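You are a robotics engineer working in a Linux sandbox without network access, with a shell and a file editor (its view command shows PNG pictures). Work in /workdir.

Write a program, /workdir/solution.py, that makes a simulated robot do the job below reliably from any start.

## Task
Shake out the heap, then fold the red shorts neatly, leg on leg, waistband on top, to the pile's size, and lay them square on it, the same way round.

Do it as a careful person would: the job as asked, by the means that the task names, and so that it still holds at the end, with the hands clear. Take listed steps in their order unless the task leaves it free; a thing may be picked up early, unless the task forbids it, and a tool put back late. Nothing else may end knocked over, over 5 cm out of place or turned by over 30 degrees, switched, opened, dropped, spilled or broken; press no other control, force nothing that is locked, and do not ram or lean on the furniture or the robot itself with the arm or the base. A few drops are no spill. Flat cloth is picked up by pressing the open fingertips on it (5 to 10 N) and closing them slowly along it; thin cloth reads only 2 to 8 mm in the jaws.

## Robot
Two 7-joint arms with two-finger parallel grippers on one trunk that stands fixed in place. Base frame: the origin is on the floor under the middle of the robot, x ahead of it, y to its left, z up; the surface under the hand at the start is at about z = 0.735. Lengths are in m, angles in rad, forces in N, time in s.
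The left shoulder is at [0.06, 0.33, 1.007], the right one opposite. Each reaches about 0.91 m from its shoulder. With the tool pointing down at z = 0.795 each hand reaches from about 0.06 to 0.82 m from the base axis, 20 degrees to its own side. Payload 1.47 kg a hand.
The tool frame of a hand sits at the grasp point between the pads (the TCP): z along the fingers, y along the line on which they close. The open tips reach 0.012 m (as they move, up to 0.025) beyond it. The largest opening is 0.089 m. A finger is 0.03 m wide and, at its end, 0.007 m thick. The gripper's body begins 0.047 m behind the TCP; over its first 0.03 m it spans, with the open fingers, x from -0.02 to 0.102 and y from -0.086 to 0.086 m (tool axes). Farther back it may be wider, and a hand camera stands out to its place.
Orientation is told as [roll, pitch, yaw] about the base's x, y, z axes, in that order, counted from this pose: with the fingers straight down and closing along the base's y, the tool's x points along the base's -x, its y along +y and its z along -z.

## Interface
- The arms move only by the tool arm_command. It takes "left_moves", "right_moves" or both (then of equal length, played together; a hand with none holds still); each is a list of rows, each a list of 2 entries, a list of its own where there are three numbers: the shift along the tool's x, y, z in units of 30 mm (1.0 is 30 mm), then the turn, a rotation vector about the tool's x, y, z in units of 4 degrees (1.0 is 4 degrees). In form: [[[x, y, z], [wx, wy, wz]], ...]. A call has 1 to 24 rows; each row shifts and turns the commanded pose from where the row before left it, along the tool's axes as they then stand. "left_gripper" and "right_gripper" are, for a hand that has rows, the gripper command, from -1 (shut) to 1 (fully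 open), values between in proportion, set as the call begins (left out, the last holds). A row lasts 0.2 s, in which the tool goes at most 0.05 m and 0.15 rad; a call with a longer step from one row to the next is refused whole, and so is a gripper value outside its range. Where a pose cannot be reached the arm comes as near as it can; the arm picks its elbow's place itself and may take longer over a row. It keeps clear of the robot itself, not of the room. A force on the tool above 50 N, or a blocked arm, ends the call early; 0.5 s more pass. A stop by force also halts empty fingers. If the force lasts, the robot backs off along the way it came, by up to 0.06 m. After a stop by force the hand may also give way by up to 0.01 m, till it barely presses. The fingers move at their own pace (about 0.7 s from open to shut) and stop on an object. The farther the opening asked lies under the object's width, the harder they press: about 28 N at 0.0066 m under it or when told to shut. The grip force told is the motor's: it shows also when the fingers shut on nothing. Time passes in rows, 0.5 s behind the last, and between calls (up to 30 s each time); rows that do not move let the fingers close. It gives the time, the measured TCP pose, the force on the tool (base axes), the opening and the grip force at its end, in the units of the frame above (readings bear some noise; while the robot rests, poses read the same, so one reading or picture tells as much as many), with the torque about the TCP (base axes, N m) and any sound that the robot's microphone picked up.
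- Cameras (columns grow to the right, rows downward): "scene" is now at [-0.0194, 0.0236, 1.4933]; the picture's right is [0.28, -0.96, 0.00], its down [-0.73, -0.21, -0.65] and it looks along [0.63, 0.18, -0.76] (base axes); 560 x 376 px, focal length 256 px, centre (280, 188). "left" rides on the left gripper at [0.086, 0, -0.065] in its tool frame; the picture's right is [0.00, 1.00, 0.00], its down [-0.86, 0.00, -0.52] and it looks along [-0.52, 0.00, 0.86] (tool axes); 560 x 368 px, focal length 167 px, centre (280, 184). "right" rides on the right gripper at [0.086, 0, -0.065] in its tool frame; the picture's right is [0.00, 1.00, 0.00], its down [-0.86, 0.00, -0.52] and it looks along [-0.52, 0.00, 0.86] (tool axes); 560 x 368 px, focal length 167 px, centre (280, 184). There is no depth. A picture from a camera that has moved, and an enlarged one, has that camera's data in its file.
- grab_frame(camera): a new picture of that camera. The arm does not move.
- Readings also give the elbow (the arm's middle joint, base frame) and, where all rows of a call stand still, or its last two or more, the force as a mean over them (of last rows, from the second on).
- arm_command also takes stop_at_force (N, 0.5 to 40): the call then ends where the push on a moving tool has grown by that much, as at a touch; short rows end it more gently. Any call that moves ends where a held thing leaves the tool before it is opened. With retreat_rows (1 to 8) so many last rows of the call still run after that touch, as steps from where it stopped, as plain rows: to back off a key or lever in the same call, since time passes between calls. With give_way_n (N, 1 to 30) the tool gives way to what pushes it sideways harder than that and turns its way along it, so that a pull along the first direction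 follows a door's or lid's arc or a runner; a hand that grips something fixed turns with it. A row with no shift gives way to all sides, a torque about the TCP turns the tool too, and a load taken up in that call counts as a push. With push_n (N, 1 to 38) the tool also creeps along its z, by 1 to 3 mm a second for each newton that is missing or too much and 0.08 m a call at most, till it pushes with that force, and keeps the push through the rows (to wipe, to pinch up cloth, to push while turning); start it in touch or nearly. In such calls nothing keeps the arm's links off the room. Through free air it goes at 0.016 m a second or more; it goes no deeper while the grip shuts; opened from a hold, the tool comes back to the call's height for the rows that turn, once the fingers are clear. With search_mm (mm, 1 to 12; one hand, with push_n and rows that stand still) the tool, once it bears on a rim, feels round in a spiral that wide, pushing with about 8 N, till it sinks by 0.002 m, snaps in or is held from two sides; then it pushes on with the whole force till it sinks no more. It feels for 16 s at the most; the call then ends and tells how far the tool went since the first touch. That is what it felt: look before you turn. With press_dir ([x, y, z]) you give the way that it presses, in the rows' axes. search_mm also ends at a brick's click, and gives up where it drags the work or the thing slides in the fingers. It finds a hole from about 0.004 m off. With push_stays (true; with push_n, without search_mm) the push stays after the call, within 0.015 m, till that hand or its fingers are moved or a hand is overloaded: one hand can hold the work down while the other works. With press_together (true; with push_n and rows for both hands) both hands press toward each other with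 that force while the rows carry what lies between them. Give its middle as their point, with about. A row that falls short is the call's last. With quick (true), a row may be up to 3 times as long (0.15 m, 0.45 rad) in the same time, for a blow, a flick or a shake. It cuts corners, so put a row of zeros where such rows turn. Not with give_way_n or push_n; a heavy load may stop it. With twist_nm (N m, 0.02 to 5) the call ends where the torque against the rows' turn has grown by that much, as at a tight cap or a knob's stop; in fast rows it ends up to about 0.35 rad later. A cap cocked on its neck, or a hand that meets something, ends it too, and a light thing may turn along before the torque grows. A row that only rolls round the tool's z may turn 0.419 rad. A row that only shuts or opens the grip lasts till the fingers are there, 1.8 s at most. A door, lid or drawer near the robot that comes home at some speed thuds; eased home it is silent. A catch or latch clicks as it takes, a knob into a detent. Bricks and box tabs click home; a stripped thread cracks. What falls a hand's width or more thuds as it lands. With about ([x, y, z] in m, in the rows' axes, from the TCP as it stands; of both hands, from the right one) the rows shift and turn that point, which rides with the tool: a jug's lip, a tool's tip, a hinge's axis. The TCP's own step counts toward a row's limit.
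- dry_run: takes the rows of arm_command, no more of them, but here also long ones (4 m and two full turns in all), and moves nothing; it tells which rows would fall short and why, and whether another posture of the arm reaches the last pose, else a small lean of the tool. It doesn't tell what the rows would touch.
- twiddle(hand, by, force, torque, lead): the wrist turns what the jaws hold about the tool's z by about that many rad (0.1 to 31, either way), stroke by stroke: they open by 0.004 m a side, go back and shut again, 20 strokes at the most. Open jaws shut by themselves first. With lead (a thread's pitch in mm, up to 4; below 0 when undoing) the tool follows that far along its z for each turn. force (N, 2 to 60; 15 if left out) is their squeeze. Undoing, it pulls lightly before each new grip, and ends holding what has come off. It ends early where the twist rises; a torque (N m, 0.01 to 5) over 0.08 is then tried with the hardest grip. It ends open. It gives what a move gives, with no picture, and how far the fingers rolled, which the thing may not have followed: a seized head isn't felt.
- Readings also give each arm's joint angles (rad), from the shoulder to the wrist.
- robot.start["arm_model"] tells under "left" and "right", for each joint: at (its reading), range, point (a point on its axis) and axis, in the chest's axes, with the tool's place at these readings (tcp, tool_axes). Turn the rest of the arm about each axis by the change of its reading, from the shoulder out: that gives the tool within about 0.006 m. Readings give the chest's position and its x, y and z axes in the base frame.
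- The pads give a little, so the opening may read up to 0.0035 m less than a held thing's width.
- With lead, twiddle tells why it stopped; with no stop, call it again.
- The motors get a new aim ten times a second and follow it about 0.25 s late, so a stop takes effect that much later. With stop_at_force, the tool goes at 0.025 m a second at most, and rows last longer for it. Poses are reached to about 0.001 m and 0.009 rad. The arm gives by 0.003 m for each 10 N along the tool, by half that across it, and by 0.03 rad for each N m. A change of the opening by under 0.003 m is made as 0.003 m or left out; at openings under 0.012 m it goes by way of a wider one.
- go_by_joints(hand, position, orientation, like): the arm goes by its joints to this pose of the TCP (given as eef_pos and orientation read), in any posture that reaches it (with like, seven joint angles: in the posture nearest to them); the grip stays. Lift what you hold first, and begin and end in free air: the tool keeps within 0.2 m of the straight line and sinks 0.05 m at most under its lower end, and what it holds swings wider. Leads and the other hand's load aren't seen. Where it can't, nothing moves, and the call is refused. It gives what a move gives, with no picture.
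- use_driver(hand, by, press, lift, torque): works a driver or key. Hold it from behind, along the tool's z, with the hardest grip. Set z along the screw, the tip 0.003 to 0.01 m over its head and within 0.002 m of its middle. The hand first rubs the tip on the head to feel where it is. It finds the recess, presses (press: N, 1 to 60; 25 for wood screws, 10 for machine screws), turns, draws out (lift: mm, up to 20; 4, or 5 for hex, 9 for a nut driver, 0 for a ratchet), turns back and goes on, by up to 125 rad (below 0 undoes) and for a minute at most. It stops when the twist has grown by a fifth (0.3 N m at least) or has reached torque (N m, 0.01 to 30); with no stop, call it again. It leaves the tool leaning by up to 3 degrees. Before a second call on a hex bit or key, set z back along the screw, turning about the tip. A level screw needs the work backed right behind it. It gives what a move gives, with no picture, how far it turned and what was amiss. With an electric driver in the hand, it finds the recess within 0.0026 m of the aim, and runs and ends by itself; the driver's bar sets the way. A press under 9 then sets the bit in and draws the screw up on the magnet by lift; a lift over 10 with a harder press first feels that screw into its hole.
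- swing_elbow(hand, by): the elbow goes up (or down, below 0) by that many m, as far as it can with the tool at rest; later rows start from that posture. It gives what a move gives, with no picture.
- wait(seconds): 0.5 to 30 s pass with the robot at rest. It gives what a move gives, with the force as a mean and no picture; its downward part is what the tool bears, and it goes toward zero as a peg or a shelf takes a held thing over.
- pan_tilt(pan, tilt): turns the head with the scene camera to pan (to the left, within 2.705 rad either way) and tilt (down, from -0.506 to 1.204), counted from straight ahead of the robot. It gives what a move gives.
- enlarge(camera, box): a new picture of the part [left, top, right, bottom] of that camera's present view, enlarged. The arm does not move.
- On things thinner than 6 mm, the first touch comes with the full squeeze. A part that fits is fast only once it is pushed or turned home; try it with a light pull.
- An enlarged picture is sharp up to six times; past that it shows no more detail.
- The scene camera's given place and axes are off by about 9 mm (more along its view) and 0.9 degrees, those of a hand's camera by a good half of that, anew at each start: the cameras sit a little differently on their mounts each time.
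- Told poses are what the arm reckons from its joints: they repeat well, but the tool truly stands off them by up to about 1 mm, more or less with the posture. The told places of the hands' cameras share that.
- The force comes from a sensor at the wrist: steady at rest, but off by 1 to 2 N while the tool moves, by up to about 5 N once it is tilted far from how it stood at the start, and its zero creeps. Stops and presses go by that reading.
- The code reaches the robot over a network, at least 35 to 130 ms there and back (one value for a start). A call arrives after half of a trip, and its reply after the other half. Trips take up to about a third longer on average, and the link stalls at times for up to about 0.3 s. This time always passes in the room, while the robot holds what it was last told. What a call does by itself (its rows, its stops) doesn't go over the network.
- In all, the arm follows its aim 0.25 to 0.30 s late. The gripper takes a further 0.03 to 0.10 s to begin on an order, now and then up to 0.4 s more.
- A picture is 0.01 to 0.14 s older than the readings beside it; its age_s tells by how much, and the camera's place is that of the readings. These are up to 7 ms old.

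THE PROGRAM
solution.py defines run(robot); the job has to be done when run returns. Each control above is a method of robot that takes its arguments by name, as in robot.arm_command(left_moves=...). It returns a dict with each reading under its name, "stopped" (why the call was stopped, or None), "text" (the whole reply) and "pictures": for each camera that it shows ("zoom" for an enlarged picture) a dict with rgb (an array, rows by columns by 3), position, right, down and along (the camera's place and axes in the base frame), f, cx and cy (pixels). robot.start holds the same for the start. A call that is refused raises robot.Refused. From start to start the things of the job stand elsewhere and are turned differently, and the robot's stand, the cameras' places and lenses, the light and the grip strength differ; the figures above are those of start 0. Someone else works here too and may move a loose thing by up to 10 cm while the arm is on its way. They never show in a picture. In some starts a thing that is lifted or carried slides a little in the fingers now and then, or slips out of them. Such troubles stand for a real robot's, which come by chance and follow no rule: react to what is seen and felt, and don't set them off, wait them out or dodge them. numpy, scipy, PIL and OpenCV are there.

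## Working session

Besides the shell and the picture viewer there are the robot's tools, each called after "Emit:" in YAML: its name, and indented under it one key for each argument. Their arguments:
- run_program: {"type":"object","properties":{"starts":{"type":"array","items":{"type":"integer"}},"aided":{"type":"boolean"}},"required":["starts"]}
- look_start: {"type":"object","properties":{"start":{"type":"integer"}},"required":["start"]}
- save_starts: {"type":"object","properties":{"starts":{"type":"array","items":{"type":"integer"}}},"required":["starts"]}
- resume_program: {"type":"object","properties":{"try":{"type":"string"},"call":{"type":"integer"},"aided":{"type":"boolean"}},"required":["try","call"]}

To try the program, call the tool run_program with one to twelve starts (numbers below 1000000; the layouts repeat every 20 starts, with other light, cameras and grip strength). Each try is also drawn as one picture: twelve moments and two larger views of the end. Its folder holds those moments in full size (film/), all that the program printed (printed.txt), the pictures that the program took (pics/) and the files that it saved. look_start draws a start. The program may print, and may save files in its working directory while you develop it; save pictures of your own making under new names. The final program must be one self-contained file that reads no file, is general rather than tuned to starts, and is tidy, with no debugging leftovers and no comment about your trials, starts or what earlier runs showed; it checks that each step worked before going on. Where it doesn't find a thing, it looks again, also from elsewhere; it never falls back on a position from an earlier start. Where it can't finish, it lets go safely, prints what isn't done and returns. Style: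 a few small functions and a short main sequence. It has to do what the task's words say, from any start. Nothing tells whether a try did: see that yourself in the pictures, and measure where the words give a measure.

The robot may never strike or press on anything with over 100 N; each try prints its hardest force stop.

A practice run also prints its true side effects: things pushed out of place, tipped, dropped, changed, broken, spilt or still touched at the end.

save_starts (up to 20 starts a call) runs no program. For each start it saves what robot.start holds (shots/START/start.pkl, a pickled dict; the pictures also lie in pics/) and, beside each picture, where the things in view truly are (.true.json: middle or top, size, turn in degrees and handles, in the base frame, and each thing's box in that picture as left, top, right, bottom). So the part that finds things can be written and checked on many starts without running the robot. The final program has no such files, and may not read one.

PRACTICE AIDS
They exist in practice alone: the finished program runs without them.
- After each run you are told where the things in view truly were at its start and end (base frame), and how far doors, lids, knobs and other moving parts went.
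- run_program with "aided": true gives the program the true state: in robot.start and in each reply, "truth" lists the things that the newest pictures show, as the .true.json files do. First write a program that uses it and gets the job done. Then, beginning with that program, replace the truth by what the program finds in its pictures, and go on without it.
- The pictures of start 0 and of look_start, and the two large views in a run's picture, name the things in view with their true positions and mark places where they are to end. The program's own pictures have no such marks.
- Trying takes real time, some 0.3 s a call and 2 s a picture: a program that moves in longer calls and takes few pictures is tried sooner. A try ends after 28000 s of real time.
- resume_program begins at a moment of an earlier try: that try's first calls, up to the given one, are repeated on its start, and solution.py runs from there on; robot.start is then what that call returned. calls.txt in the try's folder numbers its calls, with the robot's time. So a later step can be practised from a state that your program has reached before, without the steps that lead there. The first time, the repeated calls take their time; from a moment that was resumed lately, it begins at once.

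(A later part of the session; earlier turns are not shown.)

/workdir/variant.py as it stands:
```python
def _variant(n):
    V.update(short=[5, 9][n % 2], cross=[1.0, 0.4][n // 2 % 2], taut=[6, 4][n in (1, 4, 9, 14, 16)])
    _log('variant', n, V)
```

View /workdir/view/a.png

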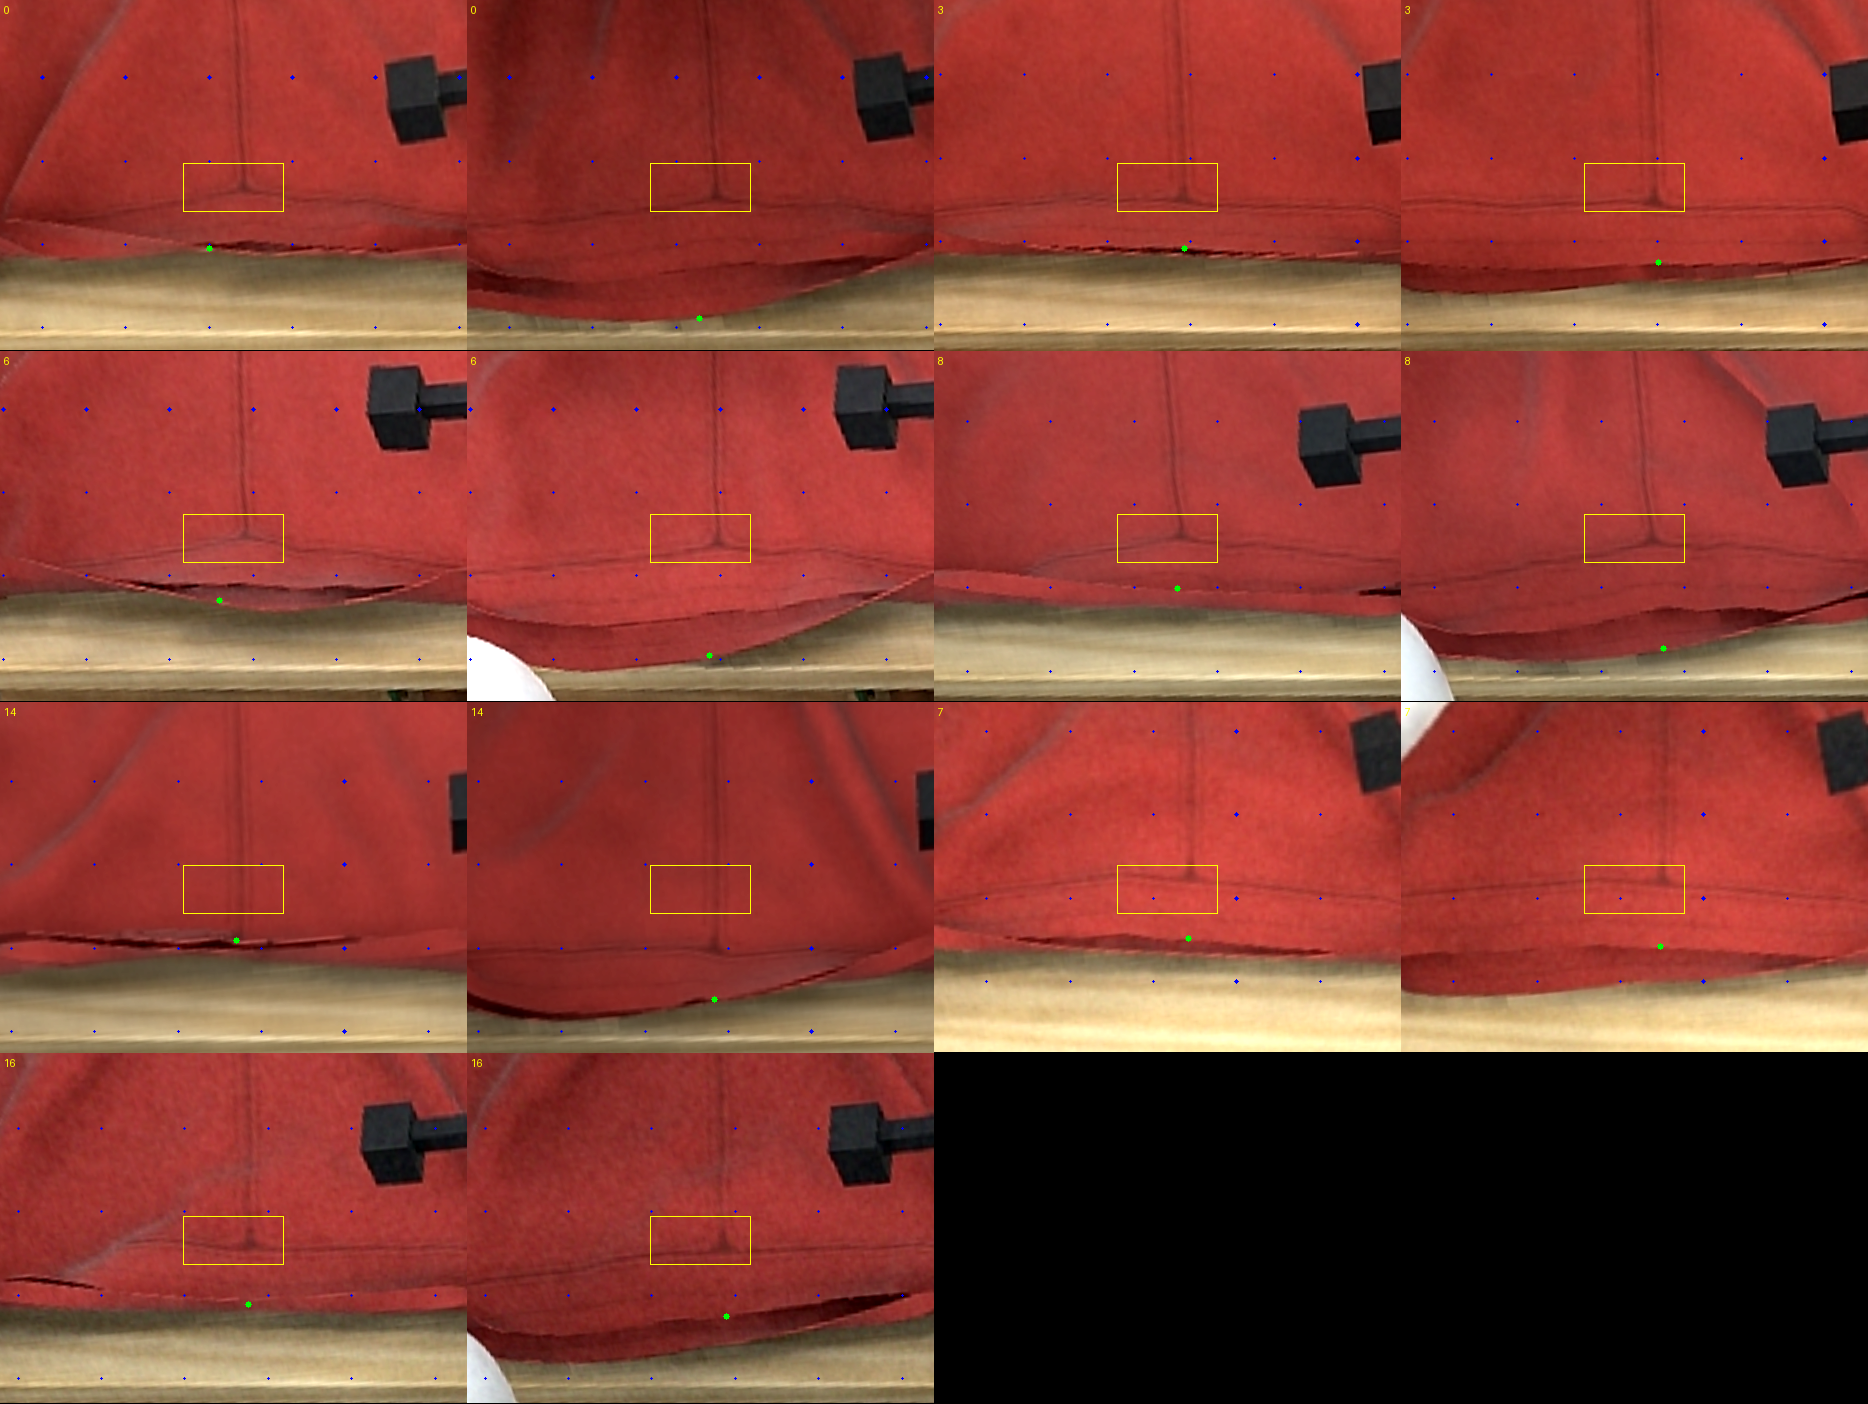

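```bash
cd /workdir && ls && wc -l core.py variant.py dev.py && cat core.py
```

```text
__pycache__
big.py
build.sh
core.py
core_006.py
core_007.py
core_008.py
core_011.py
core_012.py
dev.py
geo.py
layouts.pkl
lib0.py
lib1.py
m.txt
m0.txt
m1.txt
m2.txt
m3.txt
mock.py
mont.py
pf.py
pics
qh.py
runs
shots
showlooks.py
sl.py
solution.py
solution_008.py
sq.py
st.py
start0
t_a.py
t_cal.py
t_far.py
t_gap.py
t_lane.py
t_lay.py
t_table.py
t_vis.py
variant.py
view
vis1.py
  645 core.py
    3 variant.py
   82 dev.py
  730 total
"""Shake out the red shorts, fold them leg on leg and crosswise, and lay them on their pile."""
import contextlib
import itertools

import cv2
import numpy as np
from scipy.optimize import least_squares
from scipy.spatial.transform import Rotation

HANDS = ("left", "right")
SIDE = {"left": 1, "right": -1}
SHOULDER = {hand: np.array([0.06, 0.33 * SIDE[hand], 1.007]) for hand in HANDS}
TABLE, PILE_TOP = 0.735, 0.767
LENGTH, HALF_WAIST, HALF_HEM, FOLD = 0.465, 0.19, 0.29, 0.268
WIDE, OPEN, NARROW, SHUT = 1.0, 0.3, -0.3, -1.0
UPRIGHT = [-0.6, -0.3, 0.0, 2.2, 0.0, 1.3, -0.7]


class Setback(Exception):
    """A step did not work out."""


def require(condition, otherwise):
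    if not condition:
        raise Setback(otherwise)


def heading(angle):
    return np.array([np.cos(angle), np.sin(angle)])


def bearing(vector):
    return np.arctan2(vector[1], vector[0])


def wrap(angle, middle=0.0):
    return (angle - middle + np.pi) % (2 * np.pi) - np.pi + middle


# Arms. A pose is [x, y, z, yaw, lean along x, lean along y]; at yaw 0 the hand's camera is on the far side.

def attitude(pose):
    return Rotation.from_rotvec([pose[5], -pose[4], 0]) * Rotation.from_euler("xz", [np.pi, pose[3]])


def overreach(hand, poses, shortest=0.28, longest=0.61):
    """How far the wrist would lie outside the shell round the shoulder that it can reach."""
    tilt = np.linalg.norm(poses[:, 4:], axis=1, keepdims=True)
    axis = np.hstack([poses[:, 4:] * np.sinc(tilt / np.pi), -np.cos(tilt)])
    wrist = poses[:, :3] - 0.247 * axis - SHOULDER[hand]
    along = (wrist * axis).sum(1)
    span = np.hypot(along, np.linalg.norm(np.cross(wrist, axis), axis=1) - 0.076)
    return np.maximum(span - longest, shortest - span).clip(0)


LEANS = np.array([[0, 0, 0, 0, a, b] for a in np.arange(-60, 61) for b in np.arange(-60, 61)]) * 0.03


def within_reach(hand, pose):
    """The pose, leaned by as little as brings it within reach."""
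    if overreach(hand, pose[None], 0.21, 0.63)[0] == 0 and pose[2] < TABLE + 0.16:
        return pose
    poses = pose + LEANS
    return poses[np.argmin(np.linalg.norm(LEANS, axis=1) + 60 * overreach(hand, poses))]


def eased(hand, pose):
    """The pose, pointing no farther from the shoulder than leaves the wrist bent."""
    out, height = pose[:2] - SHOULDER[hand][:2], pose[2] - TABLE
    most = max(0.07 + 2.2 * height, 1.1 * np.linalg.norm(out) + 1.3 * height - 0.33)
    excess = max(0, pose[4:] @ heading(bearing(out)) - most)
    return pose - [0, 0, 0, 0, *(excess * heading(bearing(out)))]


def pinch_pose(hand, z, spot, yaw, slack, lean=0.0):
    """A pose with both fingertips level at spot, turned from yaw by at most slack."""
    lean = eased(hand, np.array([*spot, z, yaw, *(lean * heading(yaw))]))[4:] @ heading(yaw)
    turn, tilt = (a.ravel() for a in np.meshgrid(np.linspace(-slack, slack, 21), np.arange(-0.45, 0.86, 0.05)))
    poses = np.array([[*spot, z, yaw + a, *(b * heading(yaw + a))] for a, b in zip(turn, tilt)])
    miss = overreach(hand, poses, 0.215, 0.628) + (abs(poses[:, 3] - bearing(spot - SHOULDER[hand][:2])) > 2.8)
    best = np.argmin(abs(turn) + 0.8 * abs(tilt - lean) + 100 * miss)
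    require(miss[best] < 0.008, "the cloth lies out of reach")
    return poses[best]


class Arms:
    def __init__(self, robot):
        self.robot, self.now, self.holding = robot, robot.start, set()

    def place(self, hand):
        return np.array(self.now[hand + "_eef_pos"])

    def axes(self, hand):
        return Rotation.from_euler("xyz", self.now[hand + "_orientation"]) * Rotation.from_euler("y", np.pi)

    def pose(self, hand):
        place, finger = self.place(hand), self.axes(hand).apply([0, 0, 1])
        lean = np.arccos(np.clip(-finger[2], -1, 1)) * heading(bearing(finger))
        yaw = bearing((Rotation.from_rotvec([-lean[1], lean[0], 0]) * self.axes(hand)).apply([1, 0, 0]))
        wound = bearing(place - SHOULDER[hand]) + SIDE[hand] * self.now[hand + "_joint angles"][6]
        return np.array([*place, wrap(yaw, wound), *lean])

    def raised(self, hand, by):
        return self.pose(hand) + [0, 0, by, 0, 0, 0]

    def twist(self, hand):
        """How far the upper arm is rolled away from carrying the elbow upright."""
        return abs(self.now[hand + "_joint angles"][2])

    def yaws(self):
        return {hand: self.pose(hand)[3] for hand in HANDS}

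    def middle(self):
        return (self.place("left") + self.place("right"))[:2] / 2

    def width(self):
        return np.linalg.norm(self.place("left") - self.place("right"))

    def send(self, rows, grip=None, **options):
        """One call with these rows for each hand; notes any cloth that has left the fingers."""
        for hand in rows:
            options[hand + "_moves"] = rows[hand]
            if grip is not None:
                options[hand + "_gripper"] = float(grip)
        self.now = self.robot.arm_command(**options)
        lost = {hand for hand in self.holding if self.now[hand + "_opening"] < 0.001}
        self.holding -= lost
        require(not lost, "the cloth slipped from the fingers")

    def stay(self, hands, rows=1, **options):
        self.send({hand: [[[0, 0, 0], [0, 0, 0]]] * rows for hand in hands}, **options)

    def trace(self, ways, step):
        """Poses for each hand, one a row, along straight lines through the waypoints."""
        hands = list(ways[0])
        goal = np.array([self.pose(hand) for hand in hands])
        path = [goal]
        for way in ways:
            start, goal = goal, np.array([way[hand] for hand in hands], float)
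            for coarse in between(start, goal, step, 0.12):
                leaned = np.array([within_reach(hand, pose) for hand, pose in zip(hands, coarse)])
                path += between(path[-1], leaned, 0.048, 0.145)
        return {hand: [poses[i] for poses in path[1:]] for i, hand in enumerate(hands)}

    def rows(self, hand, poses):
        place, axes, rows = self.place(hand), self.axes(hand), []
        for pose in poses:
            shift, turn = axes.inv().apply(pose[:3] - place), (axes.inv() * attitude(pose)).as_rotvec()
            shift *= min(1, 0.0495 / max(np.linalg.norm(shift), 1e-9))
            turn *= min(1, 0.149 / max(np.linalg.norm(turn), 1e-9))
            rows.append([(shift / 0.03).tolist(), (turn / np.radians(4)).tolist()])
            place, axes = place + axes.apply(shift), axes * Rotation.from_rotvec(turn)
        return rows

    def move(self, *ways, step=0.045, **options):
        """Go through the waypoints, each {hand: pose}, and make sure of having arrived."""
        path = self.trace(ways, step)
        for first in range(0, len(next(iter(path.values()))), 24):
            part = {hand: poses[first:first + 24] for hand, poses in path.items()}
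            self.send({hand: self.rows(hand, poses) for hand, poses in part.items()}, **options)
            if "stop_at_force" in options and self.now["stopped"]:
                return
            require(all(np.linalg.norm(self.place(hand) - poses[-1][:3]) < 0.03 for hand, poses in part.items()),
                    "an arm did not get through")

    def shake(self, by):
        rows = {}
        for hand in self.holding:
            shift, rest = self.axes(hand).inv().apply(by) / 0.03, [0, 0, 0]
            rows[hand] = [[shift.tolist(), rest], [rest, rest], [(-shift).tolist(), rest], [rest, rest]] * 2
        self.send(rows, quick=True)

    def gather(self, spots, opening, closing, floor=TABLE, hover=0.1, force=7):
        """Press the open fingertips on the cloth and close them along it; spots: {hand: (place, yaw, slack)}."""
        self.park([hand for hand in spots if self.twist(hand) > 1.4])
        poses = {hand: pinch_pose(hand, floor + 0.024, *spot) for hand, spot in spots.items()}
        above = {hand: pose + [0, 0, hover, 0, 0, 0] for hand, pose in poses.items()}
        near = {hand: pose - [*attitude(pose).apply([0, 0, 0.011]), 0, 0, 0] for hand, pose in poses.items()}
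        self.move({hand: self.raised(hand, max(0, above[hand][2] - self.place(hand)[2])) for hand in poses},
                  above, near, grip=opening)
        for _ in range(3):
            self.stay(poses, 6, push_n=force)
            if all(self.now[hand + "_wrist_force"][2] > force / 2 for hand in poses):
                break
        for grip in np.linspace(opening, closing, 1 + int(np.ceil((opening - closing) / 0.7)))[1:]:
            self.stay(poses, grip=grip, push_n=force)

    def pinch(self, spots, opening=OPEN, **options):
        self.gather(spots, opening, SHUT, **options)
        self.holding |= {hand for hand in spots if self.now[hand + "_opening"] > 0.001}
        require(self.holding >= set(spots), "the fingers missed the cloth")

    def let_go(self, hands, opening=OPEN):
        self.holding -= set(hands)
        self.stay(hands, grip=opening)

    def park(self, hands=HANDS):
        """Take empty hands up and out of the head camera's view, and untwist their arms."""
        if hands:
            self.move({hand: self.raised(hand, max(0, 0.9 - self.place(hand)[2])) for hand in hands},
                      {hand: [0.4, 0.63 * SIDE[hand], 1.02, 0, 0, 0] for hand in hands}, grip=OPEN)
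        for hand in hands:
            if self.twist(hand) > 0.9:
                with contextlib.suppress(self.robot.Refused):
                    self.now = self.robot.go_by_joints(hand=hand, position=self.now[hand + "_eef_pos"],
                                                       orientation=self.now[hand + "_orientation"], like=UPRIGHT)


def between(start, goal, step, turn):
    """Even steps from start to goal, for several poses at once."""
    change = goal - start
    turning = abs(change[:, 3]) + np.linalg.norm(change[:, 4:], axis=1)
    count = int(np.ceil(max(np.linalg.norm(change[:, :3], axis=1).max() / step, turning.max() / turn) - 1e-6))
    return [start + change * (k + 1) / max(count, 1) for k in range(max(count, 1))]


# Pictures. Masks are maps of the table seen from straight above.

CELL = 0.0025
MAP_Y, MAP_X = np.meshgrid(0.9 - CELL * np.arange(720), 1.1 - CELL * np.arange(400))


def project(camera, points):
    ray = np.asarray(points, float) - camera["position"]
    across = np.stack([ray @ camera["right"], ray @ camera["down"]], -1)
    return [camera["cx"], camera["cy"]] + camera["f"] * across / (ray @ camera["along"])[..., None]


def corrected(camera, error):
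    turn = Rotation.from_rotvec(error[3:]).as_matrix()
    return dict(camera, position=camera["position"] + error[:3],
                **{axis: turn @ camera[axis] for axis in ("right", "down", "along")})


def from_above(camera, z):
    pixel = project(camera, np.dstack([MAP_X, MAP_Y, np.full_like(MAP_X, z)])).astype(np.float32) - 0.5
    return cv2.remap(cv2.GaussianBlur(camera["rgb"], (0, 0), 0.7), pixel, None, cv2.INTER_LINEAR).astype(np.float32)


def disc(radius):
    return cv2.getStructuringElement(cv2.MORPH_ELLIPSE, (2 * round(radius / CELL) + 1,) * 2)


def red(top):
    mask = ((top[..., 1] < 0.58 * top[..., 0]) & (top[..., 2] < 0.7 * top[..., 0]) & (top[..., 0] > 25)).astype(np.uint8)
    return cv2.morphologyEx(cv2.morphologyEx(mask, cv2.MORPH_CLOSE, disc(0.003)), cv2.MORPH_OPEN, disc(0.005))


def patches(mask, least):
    """The connected parts of at least that area, largest first."""
    _, labels, stats, _ = cv2.connectedComponentsWithStats(mask)
    return [(labels == i).astype(np.uint8) for i in 1 + np.argsort(-stats[1:, 4]) if stats[i, 4] * CELL ** 2 >= least]


def points(mask):
    return np.column_stack([MAP_X[mask > 0], MAP_Y[mask > 0]])


def filled(polygon):
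    cells = np.round(([0.9, 1.1] - np.asarray(polygon)[:, ::-1]) / CELL * 16).astype(np.int32)
    return cv2.fillPoly(np.zeros(MAP_X.shape, np.uint8), [cells], 1, shift=4)


def corner(mask, angle):
    """The mask's farthest tip in that direction, and the direction from it into the cloth."""
    cloth = points(mask)
    out = cloth @ heading(angle)
    tip = cloth[out > out.max() - 0.004].mean(0)
    return tip, bearing(cloth[np.linalg.norm(cloth - tip, axis=1) < 0.06].mean(0) - tip)


def around(spot, radius):
    return (np.hypot(MAP_X - spot[0], MAP_Y - spot[1]) < radius).astype(np.uint8)


def table_top(top):
    """The mask of the table as far as it is bare or under red cloth."""
    cloth = red(top) & (abs(MAP_Y) < 0.6)
    ring = cv2.dilate(cloth, disc(0.06)) > cv2.dilate(cloth, disc(0.025))
    smooth = cv2.GaussianBlur(top, (0, 0), 1.5) + 1
    colour = np.dstack([smooth[..., 1:] / smooth[..., :1], np.log(smooth[..., 0])])
    wood = (abs(colour - np.median(colour[ring], 0)) < [0.06, 0.11, 0.4]).all(-1).astype(np.uint8)
    tops = patches(cv2.morphologyEx(wood, cv2.MORPH_OPEN, disc(0.015)), 0.1)
    require(tops, "the table is not in view")
    table = filled(cv2.convexHull(points(tops[0]).astype(np.float32))[:, 0])
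    return cv2.morphologyEx(tops[0] | cloth & table, cv2.MORPH_CLOSE, disc(0.035))


def finger_end(pixels, direction, depth):
    """How far the pixels reach in that direction, and where the middle of their end lies across it."""
    along, across = pixels @ direction, pixels @ [-direction[1], direction[0]]
    end = across[along > along.max() - depth]
    return np.array([along.max(), (end.min() + end.max()) / 2])


def fingertip_misfit(picture, place, axes):
    """A function of the camera's error: how far the shut fingertips are seen from where they are."""
    at, scale = project(picture, place), picture["f"] / np.linalg.norm(place - picture["position"])
    direction = heading(bearing(project(picture, place + axes.apply([0, 0, 0.01])) - at))
    rgb = cv2.GaussianBlur(picture["rgb"], (0, 0), 1.2).astype(float)
    dark = (rgb.max(-1) < 0.5 * np.percentile(rgb[..., 0], 70)) & (np.ptp(rgb, axis=-1) < 0.25 * rgb.max(-1) + 4)
    dark = cv2.morphologyEx(dark.astype(np.uint8), cv2.MORPH_OPEN, np.ones((7, 7)))
    count, labels, stats, middles = cv2.connectedComponentsWithStats(dark)
    large = [i for i in range(1, count) if stats[i, 4] > (0.02 * scale) ** 2]
    if not large:
        return lambda error: np.zeros(2)
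    finger = min(large, key=lambda i: np.linalg.norm(middles[i] - at + 0.015 * scale * direction))
    seen = finger_end(np.argwhere(labels == finger)[:, ::-1] + 0.5, direction, 0.018 * scale)
    tips = place + axes.apply(list(itertools.product((-0.015, 0.015), (-0.007, 0.007), (0.012, 0.022))))
    return lambda error: (finger_end(project(corrected(picture, error), tips), direction, 0.018 * scale) - seen) / scale


class Scene:
    """What the head camera tells about the table, the pile and the shorts."""
< truncated lines 364-397 >
...n(things) == 2, "the heap and the pile are not both in view")
        self.pile = min(things, key=lambda thing: points(thing)[:, 1].mean())
        self.pile_left = points(self.pile)[:, 1].max()
        taken = (free == 0) & (abs(MAP_X - self.near - 0.44) < 0.08) & (MAP_Y > self.pile_left + 0.35)
        self.lane = (self.pile_left + MAP_Y[taken].min()) / 2
        self.measure_pile()

    def view(self, low, high):
        pixels = project(self.camera, [[x, y, TABLE] for x in (low[0], high[0]) for y in (low[1], high[1])])
        return self.zoom(pixels.min(0), pixels.max(0))

    def measure_pile(self):
        """The middle of the pile's folded edge, and the direction from there to its waistband."""
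        pile = points(self.pile)
        picture = self.view(pile.min(0) - 0.05, pile.max(0) + 0.05)
        found = patches(red(from_above(picture, TABLE + 0.005)) & red(from_above(picture, PILE_TOP)), 0.02)
        footprint = points(max(found, key=lambda part: (part & self.pile).sum()))
        self.pile_angle = np.radians((cv2.minAreaRect(footprint.astype(np.float32))[2] + 45) % 90 - 45 + 2.3)
        ahead, left = heading(self.pile_angle), heading(self.pile_angle + np.pi / 2)
        self.pile_corner = (footprint @ ahead).min() * ahead + (footprint @ left).max() * left

    def shorts(self, heights=(0.005,)):
        """The mask of the shorts, as far as they are red when taken to lie at each of these heights."""
        picture = self.view([self.near - 0.02, self.pile_left - 0.1], [self.near + 0.62, self.left])
        mask = self.table & ~cv2.dilate(self.pile, disc(0.01))
        for height in heights:
            mask &= red(from_above(picture, TABLE + height))
        found = patches(mask, 0.005)
        require(found, "the shorts are not in view")
        return found[0]


# The job.

def grasp_heap(arms, scene):
    heap = scene.shorts((0.005, 0.04))
    depth = cv2.distanceTransform(heap, cv2.DIST_L2, 5)
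    spot = points(depth > 0.9 * depth.max())
    spot = spot[np.argmin(np.linalg.norm(spot - spot.mean(0), axis=1))]
    pose = pinch_pose("left", TABLE + 0.075, spot, bearing(spot - SHOULDER["left"][:2]), 0.5)
    arms.move({"left": pose + [0, 0, 0.13, 0, 0, 0]}, {"left": pose}, grip=0.4)
    arms.stay(["left"], grip=SHUT)
    if arms.now["left_opening"] > 0.001:
        arms.holding.add("left")
    else:
        arms.pinch({"left": (spot, pose[3], 0.5)})


def drag_out(arms, scene):
    """Let the shorts hang from the left hand, shake them and draw them out along the table; gives their far tip."""
    x, end = max(scene.near + 0.19, 0.42), min(scene.left - 0.05, scene.pile_left + 0.72)
    arms.move({"left": arms.raised("left", 0.15)}, {"left": [x, end - 0.64, 1.4, 0, 0.5, -0.6]})
    arms.shake([0, 0, -0.07])
    arms.move({"left": [x, end - 0.61, 1.36, 0, 0.4, -0.6]}, {"left": [x, end, TABLE + 0.05, 0, 0, -0.3]})
    return corner(scene.shorts(), -np.pi / 2)


def pair(middle, z, width, yaws, across=np.pi / 2, lean=0.0, inward=0.0):
    """Both hands a width apart, the left one in the direction across.

    The fingers point ahead by lean and toward each other by inward."""
    poses = {}
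    for hand, inward in zip(HANDS, np.broadcast_to(inward, 2)):
        out = SIDE[hand] * heading(across)
        tilt = lean * heading(across - np.pi / 2) - inward * out
        poses[hand] = eased(hand, np.array([*(middle + width / 2 * out), z, yaws[hand], *tilt]))
    return poses


def shake_taut(arms, force):
    """Draw the held edge taut and shake the shorts; gives the hands' distance."""
    arms.move({hand: arms.pose(hand) + [0, 0.16 * SIDE[hand], 0, 0, 0, 0] for hand in HANDS}, stop_at_force=force)
    require(arms.now["stopped"], "the cloth does not come taut")
    width = arms.width()
    arms.shake([0, 0, -0.07])
    return width


def spread(arms, scene):
    """Shake the shorts between both hands and lay them out toward the robot, unless they hang by a side seam."""
    yaws, by_waist = arms.yaws(), arms.width() < 0.4
    arms.move({hand: arms.raised(hand, 0.1) for hand in HANDS},
              pair([scene.near + 0.29, scene.lane], TABLE + 0.53, max(arms.width() - 0.015, 0.16), yaws, lean=0.9, inward=0.5))
    width, z = shake_taut(arms, V["taut"] if by_waist else 4), TABLE + 0.04
    if 0.42 < width < 0.545:
        return False
    if width > 0.42:
        width, z = max(0.55, width - V["narrow"]), TABLE + 0.055
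    arms.move(pair([min(scene.near + 0.52, 0.79), scene.lane - 0.02], TABLE + 0.48, width, yaws, lean=1.0, inward=0.5),
              pair([max(scene.near + 0.05, 0.275), scene.lane], z, width, yaws, inward=0.5))
    return True


def draw_near(arms, scene, cloth):
    """Draw the shorts toward the robot until their far end is within reach; gives their mask."""
    by = min(points(cloth)[:, 0].max() - 0.72, arms.middle()[0] - 0.28)
    if by < 0.02:
        return cloth
    arms.move({hand: eased(hand, arms.pose(hand) - [by, 0, 0, 0, 0, 0]) for hand in HANDS})
    return scene.shorts()


def centre_seam(arms, cloth):
    """Both ends of the centre seam, if the shorts lie open with their waistband between the hands."""
    middle = arms.middle()
    band, gap = points(cloth & around(middle, 0.07)), points(around(middle + [0.31, 0], 0.09) > cloth)
    if arms.width() > 0.42 or cloth.sum() * CELL ** 2 < 0.14 or min(len(band), len(gap)) < 100:
        return None
    waist = np.array([np.percentile(band[:, 0], 1), middle[1]])
    crotch = gap[gap[:, 0] < gap[:, 0].min() + 0.008].mean(0)
    return (waist, crotch) if abs(crotch - waist - [0.27, 0]).max() < 0.04 else None


def pinch_far_corners(arms, cloth):
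    """Change over to the two far corners, if there are two."""
    tips = {hand: corner(cloth, 0.6 * SIDE[hand])[0] for hand in HANDS}
    edge = tips["left"] - tips["right"]
    if min(tip[0] for tip in tips.values()) < arms.middle()[0] + 0.24 or np.linalg.norm(edge) < 0.3:
        return False
    arms.let_go(HANDS)
    across = bearing(edge)
    arms.pinch({hand: (tips[hand] + 0.018 * heading(across + np.pi / 2) - SIDE[hand] * 0.014 * heading(across),
                       across - np.pi * (hand == "left"), 1.2) for hand in HANDS})
    return True


def pinch_tip(arms, hand, tip, inward):
    if hand in arms.holding:
        arms.let_go([hand])
    arms.pinch({hand: (tip + 0.018 * heading(inward), wrap(2 * inward + np.pi) / 2, 1.57)})


def shake_out(arms, scene):
    """Regrasp trailing tips until the shorts lie open, held by the waistband; gives their mask and centre seam."""
    if not arms.holding:
        grasp_heap(arms, scene)
    for lay in range(14):
        if "right" not in arms.holding:
            tip, inward = drag_out(arms, scene)
            long = np.linalg.norm(tip - arms.place("left")[:2]) > 0.56
            pinch_tip(arms, "right" if lay and long else "left", tip, inward)
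            continue
        if spread(arms, scene):
            cloth = scene.shorts()
            seam = centre_seam(arms, cloth)
            if seam:
                return cloth, *seam
            cloth = draw_near(arms, scene, cloth)
            if pinch_far_corners(arms, cloth):
                continue
            tip, inward = corner(cloth, 0)
            if tip[0] > arms.middle()[0] + 0.33 and arms.width() > 0.5:
                pinch_tip(arms, min(HANDS, key=lambda hand: abs(arms.place(hand)[1] - tip[1])), tip, inward)
                continue
            pinch_tip(arms, "left", tip, inward)
        arms.let_go(["right"])
        arms.park(["right"])
    raise Setback("the shorts stay tangled")


def leg_gap(cloth, crotch, seam):
    """The middle and the width of the gap between the legs, from the crotch to a little short of the hems."""
    ahead, left = heading(seam), heading(seam + np.pi / 2)
    along, across = (points(cloth) - crotch) @ ahead, (points(cloth) - crotch) @ left
    middle, stations = 0.0, []
    for station in np.arange(0.01, 0.22, 0.005):
        row = np.sort(across[(abs(along - station) < 0.003) & (abs(across - middle) < 0.085)])
        if len(row) < 2 or row[0] > middle - 0.02 or row[-1] < middle + 0.02:
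            break
        widths, middles = np.diff(row), (row[1:] + row[:-1]) / 2
        best = np.argmax(widths * (abs(middles - middle) < 0.02 + widths / 2))
        middle = middles[best] if widths[best] > 0.01 else middle
        stations.append((crotch + station * ahead + middle * left, widths[best]))
    require(len(stations) > 20, "the legs do not lie side by side")
    return stations[:-V["short"]]


def pinch_inner_hems(arms, scene, cloth, crotch, seam):
    """Draw the legs together with the left hand, step by step, until it can pinch both hems at once."""
    arms.let_go(["left"])
    for _ in range(4):
        gap = leg_gap(cloth, crotch, seam)
        if gap[-1][1] < 0.05:
            arms.pinch({"left": (gap[-1][0], seam, 0.15)}, min(WIDE, OPEN + gap[-1][1] / 0.045))
            return
        spot, width = ([gap[0]] + [station for station in gap if station[1] < 0.064])[-1]
        closing = WIDE - min(width, 0.064) / 0.045
        arms.gather({"left": (spot, seam, 0.15)}, WIDE, closing)
        arms.move({"left": arms.raised("left", 0.015)})
        arms.move({"left": arms.raised("left", 0.04)}, {"left": arms.raised("left", 0.15) + [*(gap[-1][0] - spot), 0, 0, 0, 0]},
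                  grip=min(WIDE, closing + 0.2))
        cloth = scene.shorts()
    raise Setback("the legs do not come together")


def pinch_in_line(arms, spot, yaw, **options):
    """With the left hand holding the far end of a fold, pinch its near end with the right one."""
    arms.move({"left": arms.raised("left", 0.012) + [0, 0.01, 0, 0, 0, -0.65], "right": arms.raised("right", 0.04)})
    arms.pinch({"right": (spot, yaw, 0.15, 0.35)}, hover=0.045, **options)


def lift_and_turn(arms, middle, z, across, **stance):
    """Lift the shorts by both hands and carry them, without slack, until the hands stand in the direction across."""
    start, width = bearing(arms.place("left") - arms.place("right")), arms.width() - 0.004
    first = {"left": arms.raised("left", 0.02), "right": eased("right", arms.raised("right", 0.03) + [0, -0.01, 0, 0, 0, 0.4])}
    ways = [first]
    for share in (0.25, 0.5, 0.75, 1):
        turn = share * (across - start)
        way = pair(arms.middle() + share * (middle - arms.middle()), z - (z - TABLE) * (1 - share) ** 2.5, width,
                   {hand: first[hand][3] + turn for hand in HANDS}, start + turn, **stance)
        ways.append({hand: np.array([*way[hand][:4], *(first[hand] + share ** 2 * (way[hand] - first[hand]))[4:]]) for hand in HANDS})
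    arms.move(*ways, step=0.04)


def release(arms, onward):
    """Open the fingers a little and stroke the held fold down."""
    arms.let_go(HANDS, NARROW)
    arms.move({hand: arms.pose(hand) + [*(0.035 * heading(onward)), 0.008, 0, 0, 0] for hand in HANDS},
              {hand: arms.pose(hand) + [*(0.05 * heading(onward)), 0.05, 0, 0, 0] for hand in HANDS})
    arms.park()


def fold_leg_on_leg(arms, scene, cloth, waist, crotch):
    """Lift the shorts along their middle, so that the halves fall together, and lay them down, waistband to the right."""
    seam = bearing(crotch - waist)
    pinch_inner_hems(arms, scene, cloth, crotch, seam)
    arms.let_go(["right"])
    pinch_in_line(arms, waist + V["waist"] * heading(seam), seam)
    y = scene.pile_left + 0.07 + arms.width() / 2
    lift_and_turn(arms, [0.42, y], TABLE + 0.39, np.pi / 2, inward=0.15)
    width, yaws = shake_taut(arms, 4), arms.yaws()
    arms.move(pair([0.26, y], TABLE + 0.32, width, yaws, lean=-0.5, inward=0.15),
              pair([min(0.66, scene.near + 0.42), y], TABLE + 0.036, width, yaws, inward=0.1))
    release(arms, 0)


def folded_piece(scene):
    """The shorts folded leg on leg: their points, and the direction along their folded edge to the waistband."""
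    cloth = points(scene.shorts((0.003, 0.015)))
    stations = cloth[:, 1].min() + np.arange(0.05, 0.25, 0.01)
    edge = [cloth[abs(cloth[:, 1] - y) < 0.004, 0].max(initial=0) for y in stations]
    return cloth, -np.pi / 2 - np.arctan(np.polyfit(stations, edge, 1)[0])


def fold_onto_pile(arms, scene):
    """Pick the shorts up along the crosswise fold and draw them onto the pile, waistband on top."""
    cloth, angle = folded_piece(scene)
    ahead, left = heading(angle), heading(angle + np.pi / 2)
    require(0.42 < np.ptp(cloth @ ahead) < 0.52 and 0.22 < np.ptp(cloth @ left) < 0.35, "the shorts do not lie leg on leg")
    scene.measure_pile()
    fold = np.percentile(cloth @ ahead, 99) - FOLD
    edge = cloth[abs(cloth @ ahead - fold) < 0.01] @ left
    options = dict(opening=V["cross"], floor=TABLE + 0.006, force=9)
    arms.pinch({"left": (fold * ahead + (edge.max() - 0.02) * left, angle - np.pi / 2, 0.35, 0.25)}, **options)
    pinch_in_line(arms, fold * ahead + (edge.min() + V["side"]) * left, angle + np.pi / 2, **options)
    final, width = scene.pile_angle, arms.width() - 0.004
    goal = scene.pile_corner - (0.024 + width / 2) * heading(final + np.pi / 2) + 0.025 * heading(final)
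    stretch = goal + width / 2 * heading(final + np.pi / 2) - SHOULDER["left"][:2]
    over = goal + heading(final) * max(s for s in np.arange(0, 0.26, 0.005) if np.linalg.norm(stretch + s * heading(final)) < 0.88)
    lift_and_turn(arms, (arms.middle() + over) / 2, PILE_TOP + 0.32, final + np.pi / 2, lean=0.4, inward=0.3)
    yaws, across = arms.yaws(), final + np.pi / 2
    arms.shake([0, 0, -0.04])
    arms.move(pair(over, PILE_TOP + 0.31, width, yaws, across, 0.7, (0.4, 0.05)))
    arms.stay(HANDS, 3)
    arms.move(pair(over, PILE_TOP + 0.28, width, yaws, across, 0.7, (0.4, 0.05)),
              pair(goal + 0.03 * heading(final), PILE_TOP + 0.07, width, yaws, across, 0.45, (0.4, 0.05)),
              pair(goal, PILE_TOP + 0.042, width, yaws, across, 0.45, (0.4, 0.05)), step=0.03)
    release(arms, final + np.pi)
    scene.measure_pile()


def recover(arms, scene):
    """Leave the shorts in the left hand, or else on the free part of the table."""
    if arms.holding == {"right"}:
        arms.park(["left"])
        x, y = scene.near + 0.25, scene.pile_left + 0.22
        arms.move({"right": arms.raised("right", max(0, 1.0 - arms.place("right")[2]))}, {"right": [x, y, 1.35, 0, 0, 0]},
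                  {"right": [x, y, TABLE + 0.15, 0, 0, 0]})
    arms.let_go(["right"])
    arms.park([hand for hand in HANDS if hand not in arms.holding])


def run(robot):
    arms = Arms(robot)
    scene = Scene(robot, arms)
    for attempt in range(ATTEMPTS):
        try:
            if attempt:
                recover(arms, scene)
            fold_leg_on_leg(arms, scene, *shake_out(arms, scene))
            fold_onto_pile(arms, scene)
            return
        except Setback as setback:
            print("Starting over:", setback)


ATTEMPTS = 6
V = dict(taut=6, narrow=0.12, short=5, waist=0.028, cross=1.0, side=0.035)
```

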